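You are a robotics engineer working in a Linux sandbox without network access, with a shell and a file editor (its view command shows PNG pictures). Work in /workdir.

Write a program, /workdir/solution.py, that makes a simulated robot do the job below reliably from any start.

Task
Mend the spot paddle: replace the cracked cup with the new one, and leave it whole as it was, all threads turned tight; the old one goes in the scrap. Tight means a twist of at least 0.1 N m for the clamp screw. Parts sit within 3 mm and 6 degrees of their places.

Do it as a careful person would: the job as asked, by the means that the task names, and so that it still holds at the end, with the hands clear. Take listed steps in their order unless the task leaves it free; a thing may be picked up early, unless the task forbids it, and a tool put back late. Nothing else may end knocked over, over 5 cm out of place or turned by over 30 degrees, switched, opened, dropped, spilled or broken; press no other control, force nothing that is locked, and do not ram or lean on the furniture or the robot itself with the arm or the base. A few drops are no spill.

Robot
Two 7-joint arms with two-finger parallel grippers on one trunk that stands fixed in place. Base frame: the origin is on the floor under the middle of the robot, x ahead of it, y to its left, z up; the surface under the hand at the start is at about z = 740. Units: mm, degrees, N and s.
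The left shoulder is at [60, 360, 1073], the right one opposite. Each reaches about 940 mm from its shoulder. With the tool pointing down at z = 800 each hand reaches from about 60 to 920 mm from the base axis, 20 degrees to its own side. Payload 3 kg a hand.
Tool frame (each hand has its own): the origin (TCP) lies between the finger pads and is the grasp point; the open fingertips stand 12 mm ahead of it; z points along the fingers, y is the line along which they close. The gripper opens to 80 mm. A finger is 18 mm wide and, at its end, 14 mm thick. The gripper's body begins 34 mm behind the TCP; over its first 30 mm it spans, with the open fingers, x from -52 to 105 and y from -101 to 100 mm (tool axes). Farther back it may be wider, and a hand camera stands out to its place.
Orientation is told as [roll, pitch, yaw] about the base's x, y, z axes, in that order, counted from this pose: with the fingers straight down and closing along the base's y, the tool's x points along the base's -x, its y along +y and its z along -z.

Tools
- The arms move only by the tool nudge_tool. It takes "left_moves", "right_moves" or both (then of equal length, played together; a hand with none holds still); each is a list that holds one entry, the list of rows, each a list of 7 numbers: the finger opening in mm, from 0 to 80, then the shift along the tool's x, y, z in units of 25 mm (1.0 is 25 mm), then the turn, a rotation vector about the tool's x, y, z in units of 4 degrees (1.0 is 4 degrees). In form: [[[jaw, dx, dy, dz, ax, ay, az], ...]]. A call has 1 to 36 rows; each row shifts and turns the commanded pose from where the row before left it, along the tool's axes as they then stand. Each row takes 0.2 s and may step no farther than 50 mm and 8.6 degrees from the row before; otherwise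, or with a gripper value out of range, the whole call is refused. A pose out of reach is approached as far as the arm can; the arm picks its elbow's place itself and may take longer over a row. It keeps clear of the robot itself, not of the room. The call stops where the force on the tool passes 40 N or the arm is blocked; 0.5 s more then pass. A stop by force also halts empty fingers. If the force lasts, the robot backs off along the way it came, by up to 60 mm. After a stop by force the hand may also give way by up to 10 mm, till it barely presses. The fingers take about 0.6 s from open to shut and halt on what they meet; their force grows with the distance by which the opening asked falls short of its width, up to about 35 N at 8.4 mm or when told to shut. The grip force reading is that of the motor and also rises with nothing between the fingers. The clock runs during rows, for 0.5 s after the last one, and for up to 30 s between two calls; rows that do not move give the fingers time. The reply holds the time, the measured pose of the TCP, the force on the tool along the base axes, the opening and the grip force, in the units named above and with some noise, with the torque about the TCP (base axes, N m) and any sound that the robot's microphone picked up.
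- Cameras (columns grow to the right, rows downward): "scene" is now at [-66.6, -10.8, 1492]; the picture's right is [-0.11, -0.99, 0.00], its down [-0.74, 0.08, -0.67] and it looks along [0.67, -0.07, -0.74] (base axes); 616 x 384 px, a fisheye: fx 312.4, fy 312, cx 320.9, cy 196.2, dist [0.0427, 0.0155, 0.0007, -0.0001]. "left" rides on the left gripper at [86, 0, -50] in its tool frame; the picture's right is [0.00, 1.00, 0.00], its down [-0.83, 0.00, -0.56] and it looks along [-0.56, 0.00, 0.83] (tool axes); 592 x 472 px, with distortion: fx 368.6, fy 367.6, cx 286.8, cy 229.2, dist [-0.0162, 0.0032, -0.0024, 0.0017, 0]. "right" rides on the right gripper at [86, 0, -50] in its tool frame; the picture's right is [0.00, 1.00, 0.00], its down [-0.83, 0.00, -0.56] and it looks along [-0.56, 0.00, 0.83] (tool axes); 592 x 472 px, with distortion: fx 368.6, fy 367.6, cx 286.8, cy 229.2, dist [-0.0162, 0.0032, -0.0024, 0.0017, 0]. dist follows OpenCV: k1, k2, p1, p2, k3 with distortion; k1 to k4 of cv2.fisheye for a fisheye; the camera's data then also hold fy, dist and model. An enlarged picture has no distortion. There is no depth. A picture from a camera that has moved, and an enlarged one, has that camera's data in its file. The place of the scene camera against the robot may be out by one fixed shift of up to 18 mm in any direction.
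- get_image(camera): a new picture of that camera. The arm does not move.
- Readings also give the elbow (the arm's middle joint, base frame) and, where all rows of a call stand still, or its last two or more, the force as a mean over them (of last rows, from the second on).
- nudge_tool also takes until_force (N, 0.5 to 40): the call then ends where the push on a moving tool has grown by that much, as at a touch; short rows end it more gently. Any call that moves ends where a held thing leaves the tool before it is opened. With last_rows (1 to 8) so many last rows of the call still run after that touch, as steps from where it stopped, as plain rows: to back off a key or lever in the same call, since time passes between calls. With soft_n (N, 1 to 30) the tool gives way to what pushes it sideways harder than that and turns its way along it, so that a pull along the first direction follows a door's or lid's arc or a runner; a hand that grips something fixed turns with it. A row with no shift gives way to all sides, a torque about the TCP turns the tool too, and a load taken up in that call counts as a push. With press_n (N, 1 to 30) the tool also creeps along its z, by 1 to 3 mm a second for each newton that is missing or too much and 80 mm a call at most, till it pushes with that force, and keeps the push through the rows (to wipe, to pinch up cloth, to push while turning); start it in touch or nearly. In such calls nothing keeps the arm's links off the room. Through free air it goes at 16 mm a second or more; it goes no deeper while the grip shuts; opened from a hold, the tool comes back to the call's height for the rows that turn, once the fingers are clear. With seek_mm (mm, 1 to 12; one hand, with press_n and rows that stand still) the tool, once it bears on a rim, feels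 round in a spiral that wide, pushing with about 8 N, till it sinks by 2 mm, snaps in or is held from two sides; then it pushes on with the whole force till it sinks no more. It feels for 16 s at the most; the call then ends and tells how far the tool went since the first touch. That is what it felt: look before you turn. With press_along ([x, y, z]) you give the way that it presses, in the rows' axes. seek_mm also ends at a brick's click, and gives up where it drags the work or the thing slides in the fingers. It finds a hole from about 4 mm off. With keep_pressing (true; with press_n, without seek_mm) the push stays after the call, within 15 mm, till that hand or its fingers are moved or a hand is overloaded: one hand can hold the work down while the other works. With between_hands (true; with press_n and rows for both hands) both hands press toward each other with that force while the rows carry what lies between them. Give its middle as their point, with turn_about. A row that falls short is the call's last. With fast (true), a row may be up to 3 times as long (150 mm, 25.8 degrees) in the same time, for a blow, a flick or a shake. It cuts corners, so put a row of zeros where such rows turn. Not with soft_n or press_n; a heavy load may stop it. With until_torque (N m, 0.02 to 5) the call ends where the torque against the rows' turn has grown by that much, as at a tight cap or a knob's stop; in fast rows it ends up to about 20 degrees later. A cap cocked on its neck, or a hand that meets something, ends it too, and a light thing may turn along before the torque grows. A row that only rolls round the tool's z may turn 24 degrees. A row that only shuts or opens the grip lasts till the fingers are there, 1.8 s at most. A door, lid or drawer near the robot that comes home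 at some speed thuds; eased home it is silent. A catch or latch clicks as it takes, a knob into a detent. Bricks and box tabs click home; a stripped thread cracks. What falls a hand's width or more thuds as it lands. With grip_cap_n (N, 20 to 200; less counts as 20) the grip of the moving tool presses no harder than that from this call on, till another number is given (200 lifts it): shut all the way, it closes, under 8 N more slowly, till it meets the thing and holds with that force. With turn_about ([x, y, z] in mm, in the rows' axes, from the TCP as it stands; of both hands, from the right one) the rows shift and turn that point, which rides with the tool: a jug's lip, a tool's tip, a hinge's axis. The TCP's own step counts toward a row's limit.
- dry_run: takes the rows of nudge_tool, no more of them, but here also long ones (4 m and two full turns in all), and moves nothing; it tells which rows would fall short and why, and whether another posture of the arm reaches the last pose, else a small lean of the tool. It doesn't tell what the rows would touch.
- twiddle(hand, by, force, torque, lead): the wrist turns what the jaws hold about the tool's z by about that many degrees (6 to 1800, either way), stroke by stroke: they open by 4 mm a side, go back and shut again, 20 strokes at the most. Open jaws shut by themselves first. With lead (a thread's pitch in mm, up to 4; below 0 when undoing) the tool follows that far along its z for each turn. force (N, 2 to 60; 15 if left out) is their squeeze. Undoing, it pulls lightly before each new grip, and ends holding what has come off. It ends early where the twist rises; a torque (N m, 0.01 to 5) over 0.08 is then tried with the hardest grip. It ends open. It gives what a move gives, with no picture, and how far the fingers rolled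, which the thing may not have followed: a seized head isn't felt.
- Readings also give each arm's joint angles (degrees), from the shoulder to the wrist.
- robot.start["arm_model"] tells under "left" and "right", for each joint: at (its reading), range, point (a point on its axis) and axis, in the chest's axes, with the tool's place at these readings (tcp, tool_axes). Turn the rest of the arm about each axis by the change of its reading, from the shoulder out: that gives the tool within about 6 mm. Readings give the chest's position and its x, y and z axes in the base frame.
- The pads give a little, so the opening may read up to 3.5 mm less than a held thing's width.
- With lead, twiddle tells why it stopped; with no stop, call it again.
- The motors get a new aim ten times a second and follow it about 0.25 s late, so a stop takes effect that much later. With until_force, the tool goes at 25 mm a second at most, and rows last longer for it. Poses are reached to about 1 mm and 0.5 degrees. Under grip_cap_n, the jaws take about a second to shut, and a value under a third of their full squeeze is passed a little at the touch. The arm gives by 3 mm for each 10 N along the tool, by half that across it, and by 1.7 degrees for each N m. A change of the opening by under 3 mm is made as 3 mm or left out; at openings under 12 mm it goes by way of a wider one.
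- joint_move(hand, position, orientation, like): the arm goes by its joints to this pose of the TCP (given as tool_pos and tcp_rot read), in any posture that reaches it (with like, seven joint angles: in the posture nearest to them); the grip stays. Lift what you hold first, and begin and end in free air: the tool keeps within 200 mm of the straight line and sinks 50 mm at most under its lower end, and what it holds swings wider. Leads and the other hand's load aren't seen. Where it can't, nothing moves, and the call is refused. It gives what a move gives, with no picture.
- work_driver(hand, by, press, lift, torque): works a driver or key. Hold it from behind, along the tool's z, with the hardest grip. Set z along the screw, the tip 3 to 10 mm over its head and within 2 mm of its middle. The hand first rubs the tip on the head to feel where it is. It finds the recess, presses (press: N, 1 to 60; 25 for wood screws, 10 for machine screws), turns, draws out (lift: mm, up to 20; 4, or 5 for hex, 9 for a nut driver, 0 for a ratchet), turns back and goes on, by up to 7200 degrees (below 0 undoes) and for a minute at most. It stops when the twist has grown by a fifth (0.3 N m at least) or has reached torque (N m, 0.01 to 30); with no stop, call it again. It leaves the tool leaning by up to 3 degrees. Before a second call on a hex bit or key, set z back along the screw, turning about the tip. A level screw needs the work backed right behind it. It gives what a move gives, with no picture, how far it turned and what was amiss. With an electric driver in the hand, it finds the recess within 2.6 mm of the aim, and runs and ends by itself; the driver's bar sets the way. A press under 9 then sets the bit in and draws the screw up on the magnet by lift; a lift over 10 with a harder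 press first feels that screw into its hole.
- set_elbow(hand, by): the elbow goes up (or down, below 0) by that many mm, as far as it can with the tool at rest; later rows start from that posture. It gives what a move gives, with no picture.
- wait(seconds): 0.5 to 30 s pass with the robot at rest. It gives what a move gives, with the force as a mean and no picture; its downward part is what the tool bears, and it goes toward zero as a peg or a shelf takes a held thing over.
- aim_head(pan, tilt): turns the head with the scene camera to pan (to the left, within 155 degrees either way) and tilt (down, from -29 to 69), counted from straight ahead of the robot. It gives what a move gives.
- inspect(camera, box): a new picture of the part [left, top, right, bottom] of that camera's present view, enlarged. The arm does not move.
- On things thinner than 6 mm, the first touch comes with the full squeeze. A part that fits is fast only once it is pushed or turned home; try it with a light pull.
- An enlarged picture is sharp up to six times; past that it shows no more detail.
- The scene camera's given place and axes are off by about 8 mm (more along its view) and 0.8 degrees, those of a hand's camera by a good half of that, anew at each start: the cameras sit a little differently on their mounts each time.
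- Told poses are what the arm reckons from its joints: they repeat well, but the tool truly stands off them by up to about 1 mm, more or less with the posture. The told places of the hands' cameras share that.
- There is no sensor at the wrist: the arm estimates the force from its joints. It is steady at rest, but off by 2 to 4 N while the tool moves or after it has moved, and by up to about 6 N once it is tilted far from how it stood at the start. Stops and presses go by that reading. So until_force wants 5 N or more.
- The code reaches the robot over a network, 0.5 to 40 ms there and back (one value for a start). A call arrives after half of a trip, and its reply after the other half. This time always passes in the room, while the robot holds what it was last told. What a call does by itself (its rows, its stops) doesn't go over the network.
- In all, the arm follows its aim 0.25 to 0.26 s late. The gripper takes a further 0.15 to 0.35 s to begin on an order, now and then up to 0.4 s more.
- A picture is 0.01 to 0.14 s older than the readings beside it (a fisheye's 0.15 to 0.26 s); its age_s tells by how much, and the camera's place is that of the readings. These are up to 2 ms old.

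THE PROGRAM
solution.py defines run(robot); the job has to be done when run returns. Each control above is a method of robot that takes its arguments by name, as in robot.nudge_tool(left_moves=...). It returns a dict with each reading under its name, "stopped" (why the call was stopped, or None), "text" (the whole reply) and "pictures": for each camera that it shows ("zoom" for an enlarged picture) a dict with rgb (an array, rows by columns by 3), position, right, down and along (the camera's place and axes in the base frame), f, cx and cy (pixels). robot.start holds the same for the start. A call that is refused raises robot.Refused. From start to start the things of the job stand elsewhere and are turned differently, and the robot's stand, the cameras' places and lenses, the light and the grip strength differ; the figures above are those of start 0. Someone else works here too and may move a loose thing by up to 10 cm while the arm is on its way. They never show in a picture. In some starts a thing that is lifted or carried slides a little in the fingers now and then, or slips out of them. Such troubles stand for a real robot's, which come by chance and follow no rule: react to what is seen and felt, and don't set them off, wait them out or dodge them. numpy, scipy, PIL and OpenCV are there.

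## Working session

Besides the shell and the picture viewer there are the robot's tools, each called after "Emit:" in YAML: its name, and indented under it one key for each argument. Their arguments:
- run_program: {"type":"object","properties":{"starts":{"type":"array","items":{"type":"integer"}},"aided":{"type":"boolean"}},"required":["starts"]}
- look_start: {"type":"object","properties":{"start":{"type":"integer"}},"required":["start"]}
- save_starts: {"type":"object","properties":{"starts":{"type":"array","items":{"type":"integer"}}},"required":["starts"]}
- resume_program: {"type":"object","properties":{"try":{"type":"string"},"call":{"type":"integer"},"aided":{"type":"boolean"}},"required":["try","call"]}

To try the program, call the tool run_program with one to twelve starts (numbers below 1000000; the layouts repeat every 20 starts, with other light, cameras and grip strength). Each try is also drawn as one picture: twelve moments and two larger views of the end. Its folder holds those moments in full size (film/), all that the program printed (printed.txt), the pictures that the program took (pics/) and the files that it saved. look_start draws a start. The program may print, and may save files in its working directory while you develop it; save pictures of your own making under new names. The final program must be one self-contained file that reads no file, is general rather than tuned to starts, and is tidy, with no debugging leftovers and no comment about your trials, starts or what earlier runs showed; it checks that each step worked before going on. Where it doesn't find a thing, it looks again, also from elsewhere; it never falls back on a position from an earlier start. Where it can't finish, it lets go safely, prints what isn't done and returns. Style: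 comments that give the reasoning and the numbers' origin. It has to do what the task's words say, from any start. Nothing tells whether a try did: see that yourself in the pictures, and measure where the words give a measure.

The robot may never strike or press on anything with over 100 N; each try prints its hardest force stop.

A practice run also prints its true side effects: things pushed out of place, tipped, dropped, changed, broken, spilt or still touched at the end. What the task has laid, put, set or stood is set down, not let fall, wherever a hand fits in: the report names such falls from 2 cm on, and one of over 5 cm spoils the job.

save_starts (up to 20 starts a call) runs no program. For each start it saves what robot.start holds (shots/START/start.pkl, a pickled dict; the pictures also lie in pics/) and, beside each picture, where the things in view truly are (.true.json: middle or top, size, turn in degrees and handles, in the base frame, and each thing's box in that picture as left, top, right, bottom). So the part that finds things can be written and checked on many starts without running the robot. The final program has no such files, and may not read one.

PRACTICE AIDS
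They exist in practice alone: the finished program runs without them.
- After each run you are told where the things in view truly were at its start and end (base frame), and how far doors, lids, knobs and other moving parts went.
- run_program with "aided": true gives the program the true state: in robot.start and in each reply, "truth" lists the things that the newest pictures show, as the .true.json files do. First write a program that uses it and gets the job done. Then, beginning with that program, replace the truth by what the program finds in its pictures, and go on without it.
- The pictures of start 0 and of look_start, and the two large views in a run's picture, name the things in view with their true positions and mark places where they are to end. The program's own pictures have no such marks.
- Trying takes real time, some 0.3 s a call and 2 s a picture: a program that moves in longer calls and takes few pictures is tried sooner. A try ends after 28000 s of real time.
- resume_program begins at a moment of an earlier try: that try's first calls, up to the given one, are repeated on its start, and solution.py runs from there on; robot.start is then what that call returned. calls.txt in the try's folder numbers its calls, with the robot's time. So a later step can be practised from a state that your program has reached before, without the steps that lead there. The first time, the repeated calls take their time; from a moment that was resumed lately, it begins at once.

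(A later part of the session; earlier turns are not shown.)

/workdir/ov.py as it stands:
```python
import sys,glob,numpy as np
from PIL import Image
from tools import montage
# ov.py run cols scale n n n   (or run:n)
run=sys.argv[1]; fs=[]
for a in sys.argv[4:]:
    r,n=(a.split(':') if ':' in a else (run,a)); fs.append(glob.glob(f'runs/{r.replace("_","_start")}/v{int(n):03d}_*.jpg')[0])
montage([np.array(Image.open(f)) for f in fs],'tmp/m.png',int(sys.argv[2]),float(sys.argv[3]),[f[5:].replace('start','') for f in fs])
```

```bash
cd /workdir && cat src/e_job.py | tail -n +331
```

```text
    def line_up(self, arm, place, twin):
        """Brings the load 16 mm over the way in, and measures it and the place till both stay as they are."""
        thing = arm.load

        def over():
            return raised(place.pose, place.depth + 16) @ twin @ arm.grip.tool
        for _ in range(4):
            goal = over()
            # A hand that leans much sees too little of the carrier, and has little room there.
            if (self.room(arm, place.release @ twin, arm.grip, self.obstacles()) < -1.5
                    or place.base is self.carrier and tilt(goal) < 170):
                raise Mishap(f"the {thing.name} has to be taken another way")
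            if not self.go(arm, goal):
                self.avoid(thing, place)
                raise Mishap(f"the hand did not get the {thing.name} to its place")
            arm.check_grip()
            # A cup hides all of the carrier, and the other parts too much of it to trust a wide correction.
            if place.play < 3 and thing is not self.new:
                seen = self.fit(place.base, [arm.view()], place.base.pose, (0.6, 0.6, 0.2, 0.1, 0.1, 0.4))
                if not seen and place.base is self.carrier:
                    raise Mishap("the carrier is not where it was")
            if max(apart(goal, over())) < 4:
                return

    def avoid(self, thing, place):
        if place.base is self.board:
            self.taken += thing.shape.at(place.pose)

    def let_go(self, arm):
        """Opens the fingers and draws them straight back."""
        arm.set_jaw(max(arm.grip.opening if arm.grip else 18, arm.jaw))
        arm.move(arm.aim @ pose(z=-30))

    def recover(self, arm, mishap):
        print(f"Trying again: {mishap}.")
        if not arm.load:
            self.let_go(arm)

    def bring(self, arm, thing, place):
        """Gets a thing to a place, whatever happens on the way.  Each round begins with a look."""
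        usual, haunts, doubtful = arm, [thing.where, place.pose], [place]
        for _ in range(12):
            try:
                if arm.load:
                    self.put(arm, self.spare_place(arm, thing))
                if thing.lost:
                    self.find(arm, thing, haunts)
                arm = self.handy(usual, carry(thing.where, thing.grips[0].tool[:3, 3]))
                for other in doubtful:
                    if other.base in (self.carrier, self.tray):
                        self.confirm(arm, thing, other)
                doubtful = []
                grip = self.locate(arm, thing, place, haunts)
                if not thing.place and place.holds(thing):
                    thing.place = place if place.play < 3 else None
                    return
                self.pick(arm, thing, grip)
                self.put(arm, place)
            except Mishap as mishap:
                self.recover(arm, mishap)
                doubtful = [place] if place.base is self.carrier or thing is self.driver else [self.seat_of(thing), place]
        raise Trouble(f"the {thing.name} could not be put in its place")

    def mouth_of(self, screw):
        """Where it stands on its thread before that has taken."""
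        return Place(self.carrier, raised(screw.seat, THREAD), 23 - THREAD)

    def set_aside(self, arm, thing):
        self.bring(arm, thing, self.spare_place(arm, thing))

    def seat(self, thing):
        self.bring(self.left, thing, self.seat_of(thing))

    def close_up(self):
        """The cover rests on its catch, 1 mm high.  Push fits take up to 25 N, and 11 mm of push are over 30 N."""
        arm = self.left
        self.seat(self.cover)
        arm.set_jaw(0)
        for y in 0, 25, -25:
            top = self.cover.where @ pose(0, y, 12 + 12, -90) @ DOWN
            if self.go(arm, raised(top, 5)):
                arm.move(raised(top, -11), 0.7, rest=2, free=False)
                arm.move(raised(top, 15), 4)
            if "snap" in arm.heard:
                return
        raise Trouble("the cover did not snap home")

    def scrap(self):
        """The cup's middle, 41 mm from its holes, goes over the middle of the tray's 4 mm floor."""
        obstacles = self.obstacles(self.old)
        places = [Place(self.tray, spin @ pose(41, 0, 4 + 22.7), 21, 15) for spin in spins(4)]
        rooms = [min(1, self.room(self.right, place.pose, self.old.grips[0], obstacles)) for place in places]
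        self.bring(self.right, self.old, places[np.argmax(rooms)])

    # ----------------------------------------------------------- the screws

    def straddle(self, screw, yaw):
        """Sets the open fingers round a screw in the carrier, their tips 0.9 mm over the bar."""
        arm, tool = self.right, screw.seat @ pose(0, 0, 12, yaw) @ DOWN
        arm.grip = screw.grips[0]
        for _ in range(4):
            arm.set_jaw(arm.grip.opening)
            self.go(arm, raised(self.carrier.pose @ tool, HOVER))
            if not self.fit(self.carrier, [arm.view()]):
                self.find(arm, self.carrier)
                continue
            goal = self.carrier.pose @ tool
            arm.move(raised(goal, 12))
            bar = arm.lower(raised(goal, 3)) + 3
            bar = arm.touch(goal) if bar < 4.5 else bar
            if abs(bar) < 2:
                arm.move(raised(goal, bar + 2), 2, free=False)
                arm.move(raised(goal, bar + 0.9), 2)
                return
        raise Trouble(f"the fingers did not get round the {screw.name}")

    def spin(self, screw, way, strokes):
        """Turns a screw with the finger tips, 80 degrees a stroke: more would meet a pin.  Ends gripping it."""
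        arm, step = self.right, way * np.array([0, 0, 20 / 360, 0, 0, 20])
        stroke = [(0, step)] * 4 + [(18, STILL)] + [(18, -step)] * 4 + [(0, STILL)]
        for _ in range(10):
            self.straddle(screw, 90 + 40 * way)
            going = arm.set_jaw(0) and arm.grasps()
            while going and strokes > 0:
                going = arm.send(stroke * 3) and arm.grasps() and apart(arm.pose, arm.aim)[0] < 2.5
                strokes -= 3 if going else 1
            if going:
                return
        raise Trouble(f"the {screw.name} could not be turned")

    def undo(self, screw):
        """4 turns are 18 strokes.  A screw that is free follows a lift of 3 mm; one that has not risen needs the screwdriver."""
        arm = self.right
        for strokes in 21, 21, 9, 9:
            self.spin(screw, -1, strokes)
            grasp = arm.aim
            arm.move(raised(grasp, 3), 1.5, free=False)
            free = arm.lag > -1.5 and arm.grasps()
            arm.move(grasp, 1.5, free=False)
            if free:
                self.let_go(arm)
                screw.place = self.mouth_of(screw)
                return self.set_aside(arm, screw)
            if self.proud() < 1:
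                self.use_driver([screw], -1)
        raise Trouble(f"the {screw.name} did not come loose")

    def proud(self):
        """How far the head just let go of stands above the bar, felt with shut fingers.  It is 4 mm high."""
        arm, grasp = self.right, self.right.pose
        arm.set_jaw(18)
        arm.move(raised(grasp, 12))
        arm.set_jaw(0)
        height = arm.touch(raised(grasp, 4 - 0.9))
        arm.move(raised(grasp, 30))
        return height

    def run_in(self, screw):
        """Turns a screw down onto the bar with the finger tips."""
        self.bring(self.right, screw, self.mouth_of(screw))
        for strokes in 21, 9, 9, 9:
            self.spin(screw, 1, strokes)
            if self.proud() < 1:
                screw.place = self.seat_of(screw)
                return
        raise Trouble(f"the {screw.name} did not go down")

    # ------------------------------------------------------ the screwdriver

    def swing(self, arm, angle, rise):
        """Turns the screwdriver about its tip, which is held up; it pivots between the pads as the hand comes upright."""
        start, hinge = arm.aim, arm.aim @ inv(arm.grip.tool) @ pose(TIP)
        lean = as_nudge(inv(start) @ pose(*start[:3, 3], heading(start)) @ DOWN)
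        for t in np.linspace(0.1, 1, 10):
            T = raised(hinge @ turn(y=t * angle) @ pose(-TIP), t * rise)
            goal = start @ nudge(t * lean)
            goal[:3, 3] = carry(T, arm.grip.tool[:3, 3] * [1, 1, 1 - t])
            if not arm.move(goal, 6, free=False):
                break
        arm.grip = Grip(inv(T) @ arm.aim, arm.grip.opening, arm.grip.width)

    def stand_up(self, arm):
        """Gets the screwdriver, which was picked up lying, in line with the fingers.

        Its tip is led along the board, 30 degrees downward, into the corner at
        the stand's far side.  That holds it, and 5 N turn it in the grip.
        """
        def aslant(back):
            return self.stand.pose @ pose(8.5 + 2 + back, 0, 2, 180) @ turn(y=30) @ pose(-TIP) @ arm.grip.tool
        if not self.go(arm, raised(aslant(15), 35)):
            raise Mishap("the hand did not get the screwdriver to the stand")
        arm.move(raised(aslant(15), -2), 3, free=False)
        arm.move(aslant(0), 3, free=False)
        self.swing(arm, 60, 6)
        arm.move(pose(6) @ arm.aim)

    def lay_down(self, arm):
        """Sets the tip down, 65 degrees steep at most, and lowers the handle about it, the last 20 mm by feel."""
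        along = inv(arm.grip.tool)[:3, 0]
        steep = np.clip(np.degrees(np.arctan2(along[2], abs(along[0]))), 11, 65)
        aslant = level(self.home.pose) @ pose(TIP, 0, 2) @ turn(y=steep) @ pose(-TIP)
        if not self.go(arm, raised(aslant @ arm.grip.tool, 25)):
            raise Mishap("the hand did not get the screwdriver to its place")
        arm.check_grip()
        arm.move(aslant @ arm.grip.tool, 2, free=False)
        self.swing(arm, 11 - steep, 0)
        arm.lower(raised(arm.aim, self.home.pose[2, 3] - 2 - arm.aim[2, 3]))
        arm.load, self.driver.pose = None, self.home.pose
        self.let_go(arm)

    def poise(self, arm, point, height, yaw):
        """The hand's pose, at that yaw, that has the screwdriver upright over a point of the carrier."""
        tool = turn(y=90) @ pose(-TIP) @ arm.grip.tool
        return raised(pose(*carry(self.carrier.pose, np.array(point)), yaw - heading(tool)) @ tool, height)

    def gauge(self, arm, yaw):
        """One picture doesn't tell how far the tip stands out, so that is felt on the middle of the bar."""
        bar = 0, 0, 58
        self.go(arm, self.poise(arm, bar, 25, yaw))
        if arm.check_grip() < SURE or tilt(self.poise(arm, bar, 0, yaw)) < 165:
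            raise Mishap("the screwdriver is not in line with the fingers")
        if not self.fit(self.carrier, [arm.view()]):
            self.carrier.lost = True
            raise Mishap("the carrier is not where it was")
        arm.move(self.poise(arm, bar, 12, yaw))
        longer = arm.lower(self.poise(arm, bar, -12, yaw)) - 12
        arm.grip.tool = pose(-longer) @ arm.grip.tool
        arm.move(self.poise(arm, bar, 12, yaw), 4)
        if arm.grip.tool[0, 3] < -10:  # the pads are about to run off the handle's end
            raise Mishap("the screwdriver has slid in the fingers")

    def strain(self, arm, angle):
        """Turns the bit on by an angle, and eases it back by 3 degrees, which is within its play.

        Gives the twist that this relieves: the wrist's estimate drifts too much to be read by itself.
        """
        way, twists = np.sign(angle), []
        for by in angle + 3 * way, -3 * way:
            about_bit = inv(arm.grip.tool) @ turn(x=by / 3) @ arm.grip.tool
            arm.send([(0, as_nudge(about_bit))] * 3)
            twists.append(arm.reading("wrist_torque")[2])
        return twists[0] - twists[1]

    def drive(self, arm, screw, way):
        """Tightens a screw that is seated, or (way -1) breaks it loose.

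        The wrist's estimate is good to 0.1 N m, so it aims at 0.25 to be sure of 0.1.
        Of the 15 steps of 12 degrees, the bit needs up to half to drop into the cross.
        """
        yaw = arm.wrist_middle(self.carrier.pose[:3, 3]) + 90 * way
        for peck in PECKS:
            self.gauge(arm, yaw)
            head = screw.seat[:3, 3] + [*peck, 4]
            self.go(arm, self.poise(arm, head, 7, yaw))
            if arm.check_grip(lathe(BLADE), [[1, 0.5, 0.1, 0.5, 1, 0.1]]) < SURE:
                continue
            self.fit(self.carrier, [arm.view()], doubt=(0.6, 0.6, 0.2, 0.1, 0.1, 0.4))
            arm.move(self.poise(arm, head, 3, yaw), rest=1)
            # The cross is 3 mm deep, and 3 mm more press with 10 N.
            arm.move(self.poise(arm, head, -6, yaw), 1, free=False)
            # Where one reading comes near the aim, the mean of three more decides.
            tight = any(self.strain(arm, 12 * way) > 0.18 and np.mean([self.strain(arm, way) for _ in range(3)]) > 0.25
                        for _ in range(15))
            arm.move(raised(arm.aim, 20), 3)
            if tight or way < 0:
                return
        raise Trouble(f"the {screw.name} did not get tight")

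    def use_driver(self, screws, way):
        """Fetches the screwdriver, works these screws, and lays it back where it was taken from."""
        driver, screws = self.driver, list(screws)
        for _ in range(6):
            arm = self.handy(self.right, driver.where[:3, 3])
            try:
                if self.carrier.lost:
                    self.find(arm, self.carrier)
                grip = self.locate(arm, driver, self.home or Place(driver, SAME), ())
                self.home = self.home or Place(self.board, inv(self.board.pose) @ driver.lying(driver.pose), play=15, turn=10)
                self.pick(arm, driver, grip)
                if grip in driver.grips[:2]:
                    self.stand_up(arm)
                    while screws:
                        self.drive(arm, screws[0], way)
                        screws.pop(0)
            except Mishap as mishap:
                self.recover(arm, mishap)
            if self.home:
                self.bring(arm, driver, self.home)
            if not screws:
                return
        raise Trouble("the screwdriver could not be worked")

    def leave(self):
        """Sets down what the hand at work still holds, opens it and takes it away."""
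        arm = self.busy
        if not arm:
            return
        with suppress(Mishap, Trouble):
            if arm.load:
                self.put(arm, self.spare_place(arm, arm.load))
        with suppress(Mishap):
            if arm.load:  # no place would take it, so it goes straight down till it touches
                arm.lower(raised(arm.aim, BOARD_TOP - arm.body.at(arm.aim).points[:, 2].min()))
        arm.load = None
        self.let_go(arm)
        self.park(arm)


def run(robot):
    bench = Bench(robot)
    left, right, screws = bench.left, bench.right, bench.screws
    steps = [("clear the view", bench.park, left),
             ("find the paddle with the right hand", bench.calibrate, right),
             ("find the paddle with the left hand", bench.calibrate, left),
             ("find the scrap tray, the new cup and the screwdriver", bench.survey),
             ("take the cover off", bench.set_aside, left, bench.cover),
             *[(f"take the {screw.name} out", bench.undo, screw) for screw in screws],
             *[(f"take the {part.name} off", bench.set_aside, left, part) for part in (bench.bar, bench.strip)],
             ("scrap the cracked cup", bench.scrap),
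             *[(f"fit the {part.name}", bench.seat, part) for part in (bench.new, bench.strip, bench.bar)],
             *[(f"run the {screw.name} in", bench.run_in, screw) for screw in screws],
             ("tighten the screws", bench.use_driver, screws, 1),
             ("press the cover on", bench.close_up)]
    try:
        while steps:
            _, step, *arguments = steps[0]
            step(*arguments)
            steps.pop(0)
        print("The paddle is mended.")
    except (Mishap, Trouble, robot.Refused) as reason:
        print(f"Giving up: {reason}. Not done: {'; '.join(step[0] for step in steps)}.")
    finally:
        bench.leave()
```

```bash
cd /workdir && cat src/a_geometry.py src/b_shapes.py src/b_parts.py
```

```text
"""Mend the spot paddle: put the new cup in place of the cracked one.

Cover, screws, clamp bar and pad strip come off the carrier's two pins, the
cups are changed, and all goes back in reverse order.  The left hand moves the
flat parts and the new cup; the right one scraps the old cup and runs the screws
out and in with its finger tips.  These can't be trusted with 0.1 N m, so the
screwdriver does the tightening.  Things are found by laying their shapes over
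the hand cameras' pictures: before each grasp, in the hand, and after letting go.

Units are mm, degrees and N.  Poses are 4 x 4 matrices.
"""
from contextlib import suppress
from dataclasses import dataclass
from functools import lru_cache
from itertools import product

import cv2
import numpy as np
from scipy.optimize import least_squares
from scipy.spatial.transform import Rotation


class Mishap(Exception):
    """A step did not work, but may when tried again."""


class Trouble(Exception):
    """The job cannot go on."""


# ------------------------------------------------------------------ geometry

inv, norm = np.linalg.inv, np.linalg.norm
random = np.random.default_rng(0)
SAME, STILL = np.eye(4), np.zeros(6)
DOWN = np.diag([-1.0, 1.0, -1.0, 1.0])  # the tool at roll, pitch, yaw = 0


def nudge(v):
    """The pose of a shift v[:3] and a rotation vector v[3:], or a stack of them."""
    v = np.array(v, float)
    T = np.zeros(v.shape[:-1] + (4, 4))
    T[..., :3, :3] = Rotation.from_rotvec(v[..., 3:], degrees=True).as_matrix()
    T[..., :3, 3], T[..., 3, 3] = v[..., :3], 1
    return T


def as_nudge(T):
    return np.r_[T[:3, 3], Rotation.from_matrix(T[:3, :3]).as_rotvec(degrees=True)]


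def pose(x=0.0, y=0.0, z=0.0, yaw=0.0):
    return nudge([x, y, z, 0, 0, yaw])


def turn(x=0.0, y=0.0, z=0.0):
    return nudge([0, 0, 0, x, y, z])


def raised(T, dz):
    return pose(z=dz) @ T


def carry(T, points):
    return points @ T[:3, :3].T + T[:3, 3]


def heading(T):
    """The yaw, read from the y axis, which stays level when a tool pitches."""
    return np.degrees(np.arctan2(-T[0, 1], T[1, 1]))


def tilt(T):
    """The angle between the pose's z axis and the upright."""
    return np.degrees(np.arccos(np.clip(T[2, 2], -1, 1)))


def level(T):
    """The pose stood upright on the board."""
    return pose(*T[:2, 3], BOARD_TOP, heading(T))


def wrap(angle):
    return (angle + 180) % 360 - 180


def apart(A, B):
    """The distance and the angle between two poses."""
    v = as_nudge(inv(A) @ B)
    return norm(v[:3]), norm(v[3:])


# -------------------------------------------------------------------- shapes

class Shape:
    """What a thing shows and what it hides, in its own frame.

    A row of `edges` is a point, the edge's direction there, the normals of
    the two faces that meet in it, and 1 if it shows only as an outline.
    A row of `spots` is a point on a face, its normal and its colour.
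    `solids` are boxes, each a pose and three half sizes.
    """

    def __init__(self, edges=(), spots=(), solids=()):
        self.edges = np.reshape(edges, (-1, 13))
        self.spots = np.reshape(spots, (-1, 7))
        self.solids = list(solids)

    def __add__(self, other):
        return Shape(np.r_[self.edges, other.edges], np.r_[self.spots, other.spots], self.solids + other.solids)

    def at(self, T):
        def moved(rows):
            vectors = rows[:, :-1].reshape(-1, 3) @ T[:3, :3].T
            rows = np.c_[vectors.reshape(len(rows), rows.shape[1] - 1), rows[:, -1]]
            rows[:, :3] += T[:3, 3]
            return rows
        return Shape(moved(self.edges), moved(self.spots), [(T @ S, half) for S, half in self.solids])

    @property
    def points(self):
        return self.edges[:, :3]

    @property
    def middle(self):
        return (self.points.min(0) + self.points.max(0)) / 2

    def distances(self, points):
        """How far each point is outside the solids; below 0 inside."""
        return np.min([np.max(abs(carry(inv(S), points)) - half, axis=1) for S, half in self.solids], axis=0, initial=np.inf)

    def room(self, other):
        """The least gap between two shapes; below 0 where they overlap."""
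        return min(self.distances(other.points).min(initial=np.inf), other.distances(self.points).min())

    def outside(self):
        """The shape without what is buried in it."""
        def free(points, ways):
            return np.all([self.distances(points + reach * ways) > 0 for reach in (1.5, 4, 8, 12)], axis=0)
        return Shape(self.edges[free(self.points, self.edges[:, 6:9] + self.edges[:, 9:12])],
                     self.spots[free(self.spots[:, :3], self.spots[:, 3:6])], self.solids)


def union(shapes):
    return sum(shapes, Shape())


def spread(low, high, step):
    """Points about `step` apart that keep half a step off both ends."""
    count = max(2, round((high - low) / step))
    return low + (np.arange(count) + 0.5) * (high - low) / count


def box(x, y, z, colour=None, rounded=0.0, step=3.0):
    low, high = np.transpose([x, y, z]).astype(float)
    middle, half, axes = (low + high) / 2, (high - low) / 2, np.eye(3)
    # A rounded edge has no crease to see; three outlines stand in for it.
    sectors = np.radians([(0, 30), (30, 60), (60, 90)] if rounded else [(0, 90)])
    edges, spots = [], []
    for i, j, k in (0, 1, 2), (1, 2, 0), (2, 0, 1):
        for a, b in product((axes[j], -axes[j]), (axes[k], -axes[k])):
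            for first, last in sectors:
                n1, n2, out = (a * np.cos(t) + b * np.sin(t) for t in (first, last, (first + last) / 2))
                corner = middle + (a + b) * (half - rounded) + out * rounded
                edges += [np.r_[corner + axes[i] * s, axes[i], n1, n2, rounded > 0]
                          for s in spread(rounded - half[i], half[i] - rounded, step)]
        if colour is not None and min(half[j], half[k]) > 4:
            spots += [np.r_[middle + n * half + axes[j] * s + axes[k] * t, n, colour] for n in (axes[i], -axes[i])
                      for s in spread(-half[j], half[j], 3 * step) for t in spread(-half[k], half[k], 3 * step)]
    return Shape(edges, spots, [(pose(*middle), half - 0.2 * rounded)])


def tub(x, y, z, wall, colour, step=3.0):
    """A box that is open at the top."""
    outer = box(x, y, z, colour, step=step)
    (x0, x1), (y0, y1) = np.add([x, y], [wall, -wall])
    rim = box((x0, x1), (y0, y1), z, step=step).edges
    rim = rim[np.isclose(rim[:, 2], z[1])]
    rim[:, 6:12] = 0, 0, 1, 0, 0, 1
    sides = (x, y, (z[0], z[0] + wall)), ((x[0], x0), y, z), ((x1, x[1]), y, z), (x, (y[0], y0), z), (x, (y1, y[1]), z)
    outer.spots[outer.spots[:, 5] > 0, 2] = z[0] + wall  # from the lid to the floor
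    return Shape(np.r_[outer.edges, rim], outer.spots, [box(*side, step=99).solids[0] for side in sides])


def spokes(count):
    angles = np.arange(count) * 2 * np.pi / count
    return np.c_[np.cos(angles), np.sin(angles), 0 * angles]


def ring(x, y, z, radius, facing=1):
    """The rim of a hole in a face that looks up (or down)."""
    up = np.array([0, 0, facing])
    return Shape([np.r_[[x, y, z] + radius * out, np.cross(up, out), up, up, 0] for out in spokes(12)])


def rod(x, y, z, radius, step=2.0):
    """The outline of an upright cylinder."""
    rays = spokes(20)
    edges = [np.r_[[x, y, height] + radius * (a + b) / norm(a + b), 0, 0, 1, a, b, 1]
             for a, b in zip(rays, np.roll(rays, 1, 0)) for height in spread(*z, step)]
    return Shape(edges, solids=[(pose(x, y, np.mean(z)), np.array([0.75 * radius, 0.75 * radius, np.ptp(z) / 2]))])


def disc(x, y, z, radius, facing=1):
    """The rim of a cylinder's end."""
    up = np.array([0, 0, facing])
    return Shape([np.r_[[x, y, z] + radius * out, np.cross(up, out), up, out, 0] for out in spokes(20)])


def lathe(profile, step=3.0):
    """A round shape along the x axis, from rows of place, radius, and the colour from there on."""
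    along, rays = np.array([1, 0, 0]), np.roll(spokes(24), 1, axis=1)
    edges, spots, solids, before = [], [], [], None
    for (x0, r0, colour), (x1, r1, _) in zip(profile, profile[1:]):
        length = np.hypot(x1 - x0, r1 - r0)
        normals = ((x1 - x0) * rays - (r1 - r0) * along) / length
        for k, ray in enumerate(rays):
            out = (ray + rays[k - 1]) / norm(ray + rays[k - 1])
            first, way = x0 * along + r0 * out, (x1 - x0) * along + (r1 - r0) * out
            edges += [np.r_[first + t * way, way / length, normals[k], normals[k - 1], 1] for t in spread(0, 1, step / length)]
            if before:  # the joint is a line where the colour changes, else only an outline
                edges.append(np.r_[x0 * along + r0 * ray, np.cross(along, ray), before[0][k], normals[k], before[1] == colour])
            if k % 4 == 0 and min(length, r0) > 4:
                spots += [np.r_[first + t * way, normals[k], colour] for t in spread(0, 1, 3 * step / length)]
        solids.append((pose((x0 + x1) / 2), np.array([x1 - x0 + 1.4, 0.8 * (r0 + r1), 0.8 * (r0 + r1)]) / 2))
        before = normals, colour
    return Shape(edges, spots, solids)


# ------------------------------------------------- the parts, as they measure

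# A colour is log(red / green), log(blue / green) and log(brightness), then how
# far each of them strays with light, shade and gloss.
SLATE, WHITE, STEEL, BLACK, PURPLE, YELLOW, BLUE, RED, GREEN, GREY = range(10)
COLOURS = np.array([(-0.12, 0.03, 4.50, 0.09, 0.09, 0.7), (0.01, -0.04, 4.95, 0.10, 0.11, 0.7),
                    (0.01, -0.03, 4.70, 0.09, 0.13, 0.9), (0.00, 0.00, 3.50, 0.15, 0.15, 0.6),
                    (0.38, 0.26, 4.35, 0.30, 0.27, 0.9), (0.14, -0.65, 4.55, 0.22, 0.45, 1.0),
                    (-0.39, 0.20, 4.45, 0.21, 0.20, 0.9), (1.05, -0.09, 4.10, 0.85, 0.30, 1.3),
                    (-0.46, -0.38, 4.15, 0.30, 0.30, 0.9), (0.01, -0.05, 3.80, 0.15, 0.15, 0.8)])

BOARD_TOP = 748  # an 8 mm board on the table at z = 740
PIN_TOP = 63     # above the carrier's foot
PIN_Y, SCREW_Y = 14, 36  # from the middle of the stack


def holes(z, facing=1):
    return union(ring(0, side * y, z, radius, facing) for side in (1, -1) for y, radius in ((PIN_Y, 3.0), (SCREW_Y, 3.5)))


def slat(thickness, colour):
    return box((-11, 11), (-50, 50), (0, thickness), colour) + holes(thickness) + holes(0, -1)


def cup(colour):
    return box((-17, 11), (-50, 50), (0, 3), colour) + holes(3) + holes(0, -1) + tub((-93, -17), (-36, 36), (-22.7, 11), 3, colour)


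@lru_cache(None)
def hand(gap):
    """Fingers, body, the box on its back and the camera, in the tool's frame."""
    finger = box((-9.5, 9.5), (0, 14), (-12, 12), step=4) + box((-11, 11), (2, 26), (-35, -12), step=6)
    return (union(finger.at(turn(z=a) @ pose(y=gap / 2)) for a in (0, 180)) + box((-26, 26), (-101, 101), (-110, -34), step=8)
            + box((-56, -26), (-20, 20), (-90, -45), step=12) + box((66, 110), (-20, 20), (-90, -36), step=12))


# Each part of the stack has its origin on its underside, between the pins.
CARRIER = (box((-103, 47), (-70, 70), (0, 8.5), WHITE, rounded=3.5, step=4) + box((-15, 23), (-52, 52), (8.5, 41), STEEL)
           + rod(0, 0, (23, 45), 8, step=3).at(nudge([0, 0, 24, 0, 90, 0]))
           + union(rod(0, side * PIN_Y, (41, PIN_TOP - 1), 2.5) + ring(0, side * PIN_Y, PIN_TOP, 1.7) + ring(0, side * SCREW_Y, 41, 3)
                   for side in (1, -1)))
SKIRT = box((-11, 11), (-50, 50), (0, 8), PURPLE)  # of the cover, whose rounded cap hides the skirt's upper edges
COVER = Shape(SKIRT.edges[SKIRT.points[:, 2] < 8], SKIRT.spots, SKIRT.solids) + box((-11, 11), (-50, 50), (8, 12), PURPLE, rounded=1.5)
SCREW = (rod(0, 0, (0, 2.5), 5.5, step=1.2) + disc(0, 0, 4, 4.35) + disc(0, 0, 2.5, 5.5) + disc(0, 0, 0, 5.5, -1)
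         + rod(0, 0, (-21.8, 0), 3) + disc(0, 0, -21.8, 3, -1) + disc(0, 0, -22.8, 2.2, -1)
         + Shape(spots=[np.r_[0, 0, z, n, STEEL] for z in (-20, -15, -10, -5, 2) for n in spokes(4)]))
# The screwdriver's origin is as far from its handle's end as can swing through under the palm.
TIP = 172
BLADE = [(71, 2.9, STEEL), (158, 2.9, BLACK), (167, 2.9, BLACK), (TIP, 0.8, BLACK)]
DRIVER = lathe([(-34, 3, GREEN), (-32.5, 9, GREEN), (-30, 13.2, GREEN), (-26.5, 15.7, GREEN), (-18.5, 16.6, GREY), (18, 16.1, GREY),
                (30, 15.3, GREY), (46, 12.5, GREEN), (53, 12.3, GREEN), (61, 13, GREEN), (66, 12, GREEN), (69.5, 9, GREEN), *BLADE])
TRAY = tub((-69.6, 69.6), (-69.6, 69.6), (0, 24.7), 2.3, RED, step=5)

# The board, from the middle of its top, bears a stand with two holes for the
# screws, three pairs of rests for the flat parts, and two ledges for cups.
BOARD = (box((-170, 170), (-290, 290), (-8, 0), rounded=2.3, step=10)
         + Shape(spots=[(x, y, 0, 0, 0, 1, SLATE) for x in range(-150, 50, 40) for y in (-110, -90, 90, 110, 130)]))
STAND_AT, STAND_HOLES = pose(-70, -157.5), [pose(0, side * 22.5, 25) for side in (1, -1)]
STAND = box((-8.5, 8.5), (-31.1, 31.1), (0, 25), STEEL) + union(ring(0, 0, 0, 3.3).at(hole) for hole in STAND_HOLES)
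RESTS = [pose(x, 190, 8) for x in (-122, -65, -8)]
FITTINGS = (union(box((-11, 11), (y - 4, y + 4), (-8, 0), step=4).at(rest) for rest in RESTS for y in (-25, 25))
            + union(box((144.5, 156.5), (y - 30, y + 30), (0, 22.7), step=4) for y in (30, 200)))
CARRIER_AT = pose(-30)
# The leaflet leans back by 36 degrees behind the board; this is as near as it may stand.
LEAFLET = box((0, 20), (-265, 265), (0, 330), step=20).at(nudge([185, 0, -8, 0, 36, 0]))
TABLE = Shape(solids=[(pose(z=BOARD_TOP - 58), np.array([2000, 2000, 50]))])


@dataclass(eq=False)
class Grip:
    tool: np.ndarray  # the tool's pose in the thing's frame
    opening: int      # of the fingers as they come and go
    width: float      # of what they shut on


@dataclass(eq=False)
class Thing:
    name: str
    shape: Shape
    grips: list = ()         # the best first
    twins: list = (SAME,)    # turns that leave it looking the same
    lies: list = (SAME,)     # the attitudes that it can come to rest in
    seat: np.ndarray = None  # its place on the carrier
    pose: np.ndarray = None  # while it is loose
    place: "Place" = None    # while it sits on pins or in a hole, and so goes with their base
    lost: bool = False       # dropped, or not where it was thought to be

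    @property
    def where(self):
        return self.place.pose if self.place else self.pose

    def lying(self, T):
        """The pose that it has at that spot of the board when it lies as usual."""
        return raised(level(T) @ self.lies[0], -self.shape.at(self.lies[0]).points[:, 2].min())

    def loosen(self):
        self.pose, self.place = self.where, None


@dataclass(eq=False)
class Place:
    base: Thing
    offset: np.ndarray
    depth: float = 0   # how far the thing has to be let in, over pins or into a hole
    play: float = 2.5  # how far off it may end
    fall: float = 0.7  # how far above its place it is let go, to spare the arm a knock
    turn: float = 180  # how far it may end turned

    @property
    def pose(self):
        return self.base.pose @ self.offset

    @property
    def release(self):
        return raised(self.pose, self.fall)

    def holds(self, thing):
        """Whether the thing is there.  Those set aside may as well lie 8 mm lower, beside their rests."""
        middle = thing.shape.middle
        off = carry(inv(self.pose) @ thing.where, middle) - middle
        return (norm(off[:2]) < self.play and abs(off[2]) < min(self.play, 11)
                and tilt(thing.where) < min(2 * self.play, 12) and apart(self.pose, thing.where)[1] <= self.turn)


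def spins(count):
    return [turn(z=angle) for angle in sorted(wrap(np.arange(count) * 360 / count), key=abs)]


def flat_part(name, shape, seat, tips, along, opening=34):
    """The fingers come down to `tips` above its underside, at one of these places along it.

    The leaning grips are for a part that has come to lie aslant.
    """
    grips = [Grip(spin @ pose(0, y, 12 + z, -90) @ DOWN @ turn(y=lean), opening, 22)
             for lean in (0, 20, -20) for z in tips for y in along for spin in spins(2)]
    return Thing(name, shape, grips, spins(2), [turn(x=angle) for angle in (0, 0, 15, 30, 45, 60)] + [turn(y=90)], pose(z=seat))


def cup_part(name, colour):
    """It is taken across its box, or else by one of its walls."""
    grips = [Grip(pose(x, 0, z, yaw) @ DOWN, 80, 72) for yaw in (180, 0) for z in (6, 14) for x in (-55, -35, -75)]
    grips += [Grip(pose(x, y, 12, yaw + half) @ DOWN, 16, 3) for half in (0, 180)
              for x, y, yaw in ((-55, 34.5, 180), (-55, -34.5, 180), (-91.5, 0, 90))]
    grips += [Grip(pose(-55, 0, 0) @ turn(y=lean) @ pose(yaw=yaw) @ DOWN, 80, 72) for lean in (20, -20, 45, -45) for yaw in (180, 0)]
    lies = [SAME] * 4 + [turn(**{axis: angle}) for axis in "xy" for angle in (25, -25, 90, -90)] + [turn(x=180)]
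    return Thing(name, cup(colour), grips, lies=lies, seat=pose(z=41))


def screw_part(name, side):
    """It is taken by its head: deeply where that stands proud, else with the very tips, one of which can feel the stand."""
    grips = [Grip(spin @ pose(0, 0, z, yaw) @ DOWN, 18, 11) for z, yaw in ((9.5, 90), (12.9, 0)) for spin in spins(8)]
    return Thing(name, SCREW, grips, spins(8), [turn(x=84)] * 4 + [turn(x=180)], pose(0, side * SCREW_Y, 58))


def screwdriver():
    """It lies with its tip 2.3 degrees down.  The first two grips are for work, the others get it out of tight spots."""
    grips = [Grip(pose(x, 0, z, yaw) @ DOWN, opening, width) for x, z, opening, width in
             ((2, 0, 50, 33), (20, 0, 50, 32.5), (35, 0, 46, 31), (55, 0, 40, 25), (83, 5, 22, 5.8)) for yaw in (0, 180)]
    return Thing("screwdriver", DRIVER, grips, lies=[turn(y=angle) for angle in (2.3, 2.3, 2.3, 10, -10, -25)])
```

```bash
cd /workdir && cat src/d_arm.py dev.py; python ov.py 047_305 1 0.75 3 5 6 7
```

```text
# ---------------------------------------------------------------------- arms

# The pads let a thing slide only along them, mostly downward, and turn only about
# the line between them.  These are a slight, a fair and a wide slide, as nudges.
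SLIDES = [0.8, 0.4, 2.5, 0.7, 4, 0.7], [3, 0.5, 4, 1, 8, 1], [8, 0.5, 8, 1, 20, 1]


class Arm:
    """One arm with its camera, moved to poses in the base frame."""

    def __init__(self, robot, name):
        self.robot, self.name = robot, name
        self.side = 1 if name == "left" else -1
        self.shoulder = np.array([60, 360 * self.side, 1073])
        self.reply, self.jaw, self.yaw = robot.start, 80, 0
        self.resync()
        told, camera = robot.start["pictures"][name], np.eye(4)
        camera[:3] = np.transpose([told[key] for key in ("right", "down", "along", "position")])
        self.mount, self.cast = inv(self.pose) @ nudge(as_nudge(camera)), np.zeros(3)
        self.load = self.grip = None  # what it holds, and how
        self.heard = ""

    def reading(self, what):
        return self.reply[f"{self.name}_{what}"]

    @property
    def pose(self):
        T = np.eye(4)
        T[:3, :3] = Rotation.from_euler("xyz", self.reading("tcp_rot"), degrees=True).as_matrix()
        T[:3, 3] = self.reading("tool_pos")
        return T @ DOWN

    @property
    def gap(self):
        return self.reading("finger_gap")

    @property
    def lag(self):
        """How far the tool is held above its aim; it pushes with 3.3 N a mm."""
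        return self.pose[2, 3] - self.aim[2, 3]

    @property
    def body(self):
        """The hand and its load, in the tool's frame."""
        return hand(round(self.gap)) + (self.load.shape.at(inv(self.grip.tool)) if self.load else Shape())

    # Rows add to the pose last commanded, not to the one reached, so that
    # pose is kept account of as `aim`.

    def set_aim(self, T):
        self.aim = T
        self.yaw += wrap(heading(T) - self.yaw)

    def resync(self):
        """After a stop, the robot commands the pose that the tool has."""
        self.set_aim(self.pose)
        self.readings = 1

    def send(self, steps, free=False, **options):
        """Plays (opening, step) pairs.  False if the arm was stopped or fell short."""
        for first in range(0, len(steps), 36):
            some = steps[first:first + 36]
            rows = [[float(jaw), *map(float, np.divide(v, [25, 25, 25, 4, 4, 4]))] for jaw, v in some]
            self.reply = self.robot.nudge_tool(**{self.name + "_moves": [rows]}, **options)
            self.heard += str(self.reply.get("heard", ""))
            for self.jaw, v in some:
                self.set_aim(self.aim @ nudge(v))
            stopped = self.reply["stopped"]
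            if stopped:
                self.resync()
                if "left the tool" in stopped:
                    self.send([(self.jaw, STILL)] * 5)  # the fingers tell only once they have shut
            if self.load and not self.grasps():
                thing, self.load = self.load, None
                thing.pose, thing.lost = self.pose @ inv(self.grip.tool), True
                raise Mishap(f"the {thing.name} slipped out of the fingers")
            if stopped:
                return False
        if free:
            # In free air the reading is the aim plus some 0.5 mm and 0.3
            # degrees of joint friction.  Angles are averaged for longer,
            # since their error grows into a shift on every long move.
            self.readings = min(self.readings + 1, 12)
            error = as_nudge(inv(self.aim) @ self.pose)
            if norm(error[:3]) > 6 or norm(error[3:]) > 3:
                self.resync()
                return False
            self.set_aim(self.aim @ nudge(np.r_[error[:3] / 2, error[3:] / self.readings]))
        return True

    def set_jaw(self, jaw):
        return self.send([(jaw, STILL)]) or self.send([(jaw, STILL)])

    def grasps(self):
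        """Whether the opening suits the grip; the pads give by up to 3.5 mm."""
        return max(0.5, self.grip.width - 4) < self.gap < self.grip.width + 2

    def wrist_middle(self, point):
        """The yaw in the middle of the last joint's range, -209 to 119 degrees."""
        out = point - self.shoulder
        return np.degrees(np.arctan2(out[1], out[0])) - 45 * self.side

    def reaches(self, T):
        return abs(wrap(heading(T) - self.wrist_middle(T[:3, 3]))) < 158 and tilt(T) > 130

    def ease(self, point):
        """How far a point of the table is within the upright tool's reach; below 0 outside.

        The wrist is 207 mm above the tool and 88 mm nearer, and the elbow lets it be 213 to 719 mm from the shoulder.
        """
        out = norm((point - self.shoulder)[:2]) - 88
        return min(out - 213, 719 - np.hypot(out, self.shoulder[2] - 207 - BOARD_TOP))

    def unbend(self):
        """Backs out of a stall: 40 mm up, and as far toward the middle of its reach, some 550 mm out."""
        out = (self.aim[:3, 3] - self.shoulder)[:2]
        self.move(pose(*out / norm(out) * np.clip(550 - norm(out), -40, 40), 40) @ self.aim)

    def line(self, A, yaw_a, B, yaw_b, stride):
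        """The steps of a straight move, at most `stride` mm and 8 degrees each."""
        lean_a, lean_b = (pose(yaw=-yaw) @ T for yaw, T in ((yaw_a, A), (yaw_b, B)))
        lean = np.r_[0, 0, 0, as_nudge(inv(lean_a) @ lean_b)[3:]]
        count = int(max(norm(B[:3, 3] - A[:3, 3]) / stride, (abs(yaw_b - yaw_a) + norm(lean)) / 8) + 0.999)
        way = []
        for t in np.linspace(0, 1, count + 1):
            T = pose(yaw=yaw_a + t * (yaw_b - yaw_a)) @ lean_a @ nudge(t * lean)
            T[:3, 3] = (1 - t) * A[:3, 3] + t * B[:3, 3]
            way.append(T)
        return [(self.jaw, as_nudge(inv(a) @ b)) for a, b in zip(way, way[1:])]

    def move(self, goal, stride=8, rest=0, free=True, **options):
        """Goes straight to a pose nearby; `rest` more rows let the arm settle."""
        steps = self.line(self.aim, self.yaw, goal, self.yaw + wrap(heading(goal) - self.yaw), stride)
        return self.send(steps + [(self.jaw, STILL)] * rest, free, **options)

    def travel(self, goal, ceiling):
        """Goes up till hand and load are above that height, across, and down to the pose."""
        points, middle = self.body.points, self.wrist_middle(goal[:3, 3])
        yaw = middle + wrap(heading(goal) - middle)
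        if norm(goal[:2, 3] - self.aim[:2, 3]) < 8 and apart(goal, self.aim)[1] < 8:
            return self.move(goal, rest=2)
        start, end = (raised(T, max(0, ceiling - carry(T, points)[:, 2].min())) for T in (self.aim, goal))
        steps = self.line(self.aim, self.yaw, start, self.yaw, 20)
        steps += self.line(start, self.yaw, end, yaw, 25 if self.load else 40)
        return self.send(steps + self.line(end, yaw, goal, yaw, 15) + [(self.jaw, STILL)] * 2, free=True)

    def lower(self, goal, force=12):
        """Goes gently down to a pose; gives how far short of it the tool is held up."""
        for _ in range(4):  # a knock in passing also ends the call, so go on while that gains
            before = self.pose
            if self.move(goal, 1.5, free=False, until_force=force) or apart(before, self.pose)[0] < 0.7:
                break
        return self.pose[2, 3] - goal[2, 3]

    def touch(self, goal):
        """Feels for a surface at about this pose, with 8 N; gives how far above the pose it is.

        It creeps at 1.5 mm a second, since the heavy arm knocks on a fixed thing before a stop takes effect.
        """
        self.move(raised(goal, 2.5))
        self.move(raised(goal, -2.5), 0.3, free=False)
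        return self.pose[2, 3] - goal[2, 3]

    def lookout(self, point, distance, yaw):
        """The upright pose that puts a point in the middle of the picture."""
        T = pose(yaw=yaw) @ DOWN
        T[:3, 3] = point - carry(T @ self.mount, np.array([0, 0, distance]))
        return T

    def view(self):
        picture = self.robot.get_image(camera=self.name)["pictures"][self.name]
        return View(picture, self.pose @ self.mount, self.body.at(self.pose), self.cast)

    def check_grip(self, shape=None, doubts=SLIDES):
        """Measures how the load, or this part of it, now lies in the fingers.  Gives the share of its edges that are seen."""
        shape, T = shape or self.load.shape, inv(self.grip.tool)
        box = [190, 230, 390, 440] if shape is SCREW else None  # the finger tips, enlarged
        reply = self.robot.inspect(camera=self.name, box=box) if box else self.robot.get_image(camera=self.name)
        views = [View(reply["pictures"]["zoom" if box else self.name], self.mount, hand(round(self.gap)), self.cast)]
        # One picture tells depth poorly, so a wider slide has to be plain to be believed.
        best = -1
        for doubt in doubts:
            found = refine(shape, T, views, doubt, Shape(), pivot=np.array([0, 0, 8]))
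            share = support(shape, found, views, Shape())[0]
            if share > best + 0.09:
                best, self.grip = share, Grip(inv(found), self.grip.opening, self.grip.width)
        return best
import sys,glob,pickle,io,os,time,numpy as np,types,cv2
from PIL import Image
from tools import montage
from show import rd
np.set_printoptions(suppress=True,linewidth=200,precision=2)
def build(files):
    src=''.join(open('/workdir/src/'+f).read() for f in files); open('/workdir/tmp/SRC.py','w').write(src); m=types.ModuleType('S'); sys.modules['S']=m; exec(compile(src,'/workdir/tmp/SRC.py','exec'),m.__dict__); return m
S=build([f for f in sorted(os.listdir('/workdir/src'),key=lambda f:f.replace('b_parts','b_z')) if f[0] in 'abcde' and f.endswith('.py')]); globals().update({k:v for k,v in S.__dict__.items() if not k.startswith('__')})
def pic(run,label):
    f=glob.glob(f'{run}/???_{label}.pkl'); return rd(sorted(f)[-1]) if f else None
RUNS=['runs/023_start100']+sorted(glob.glob('runs/024_*'))
def tcp(d):
    h=d['cam']; T=np.eye(4); T[:3,:3]=Rotation.from_euler('xyz',d['read'][h+'_tcp_rot'],degrees=True).as_matrix(); T[:3,3]=d['read'][h+'_tool_pos']; return T@DOWN
def told(p):
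    T=np.eye(4); T[:3,:3]=Rotation.from_matrix(np.c_[p['right'],p['down'],p['along']]).as_matrix(); T[:3,3]=p['position']; return T
def truth(d,name):
    OFF={'spot paddle board':(0,0,8),'paddle carrier':(28,0,0),'screw cover':(0,0,0),'clamp bar':(0,0,0),'rubber pad strip':(0,0,0),'new cup':(40.5,0,23),'cracked cup':(40.5,0,23),'red scrap tray':(0,0,0)}
    t=[t for t in d['truth'] if t['name']==name]
    if not t: return None
    t=t[0]; return pose(*t['centre'][:2],t['foot_top_z'][0],t['yaw']+90)@pose(*OFF[name])
def mkview(d,mount=None,cast=(0,0,0)):
    T=tcp(d); gap=d['read'][d['cam']+'_finger_gap']; v=View(d['pic'],told(d['pic']) if mount is None else T@mount,hand(gap).at(T),cast); v.tool=T; v.gap=gap; return v
def draw(view,items,around=None,k=1,reach=2):
    im=cv2.resize(np.clip(view.rgb,0,255).astype('uint8'),None,fx=k,fy=k,interpolation=cv2.INTER_CUBIC)
    for shape,T in items:
        e=view.shown(shape,T,around or Shape()).edges
        if not len(e): continue
        uv=view.pixels(e[:,:3],T); f,ac,w=view.match(e,T,reach); ok=(norm(f-uv,axis=1)<1.2)&(w>.1)
        for u,o in zip(uv,ok): cv2.circle(im,tuple(np.round((u*k+(k-1)/2)*16).astype(int)),18,(0,255,0) if o else (255,0,0),-1,cv2.LINE_AA,4)
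    return im
OLD,NEW,STRIP,BAR=cup(YELLOW),cup(BLUE),slat(5,BLACK),slat(9,STEEL)
def assembly(names):
    return CARRIER+union(s.at(T) for n,s,T in (('old',OLD,pose(z=41)),('new',NEW,pose(z=41)),('strip',STRIP,pose(z=44)),('bar',BAR,pose(z=49)),('s1',SCREW,pose(0,36,58)),('s2',SCREW,pose(0,-36,58)),('cover',COVER,pose(z=59))) if n in names)
def unflat(f): return Shape(*f)
def load(f):
    d=pickle.load(open(f,'rb')); vs=[]
    for p,P,h,c in d['views']:
        p=dict(p); p['rgb']=np.array(Image.open(io.BytesIO(p['rgb']))); vs.append(View(p,P,unflat(h),c))
    d['views']=vs
    for k in 'shape','around':
        if k in d: d[k]=unflat(d[k])
    return d
NAMES={'carrier': 'paddle carrier', 'scrap tray': 'red scrap tray', 'pad strip': 'rubber pad strip', 'left screw': 'clamp screw', 'right screw': 'clamp screw'}
SHAPES={'screw cover':COVER,'clamp bar':BAR,'pad strip':STRIP,'cracked cup':OLD,'new cup':NEW,'left screw':SCREW,'right screw':SCREW,'scrap tray':TRAY}
def tcentre(tr,name,near):
    c=[t for t in tr if t['name']==NAMES.get(name,name) and 'centre' in t]
    return min(c,key=lambda t:norm(near-t['centre'])) if c else None
```

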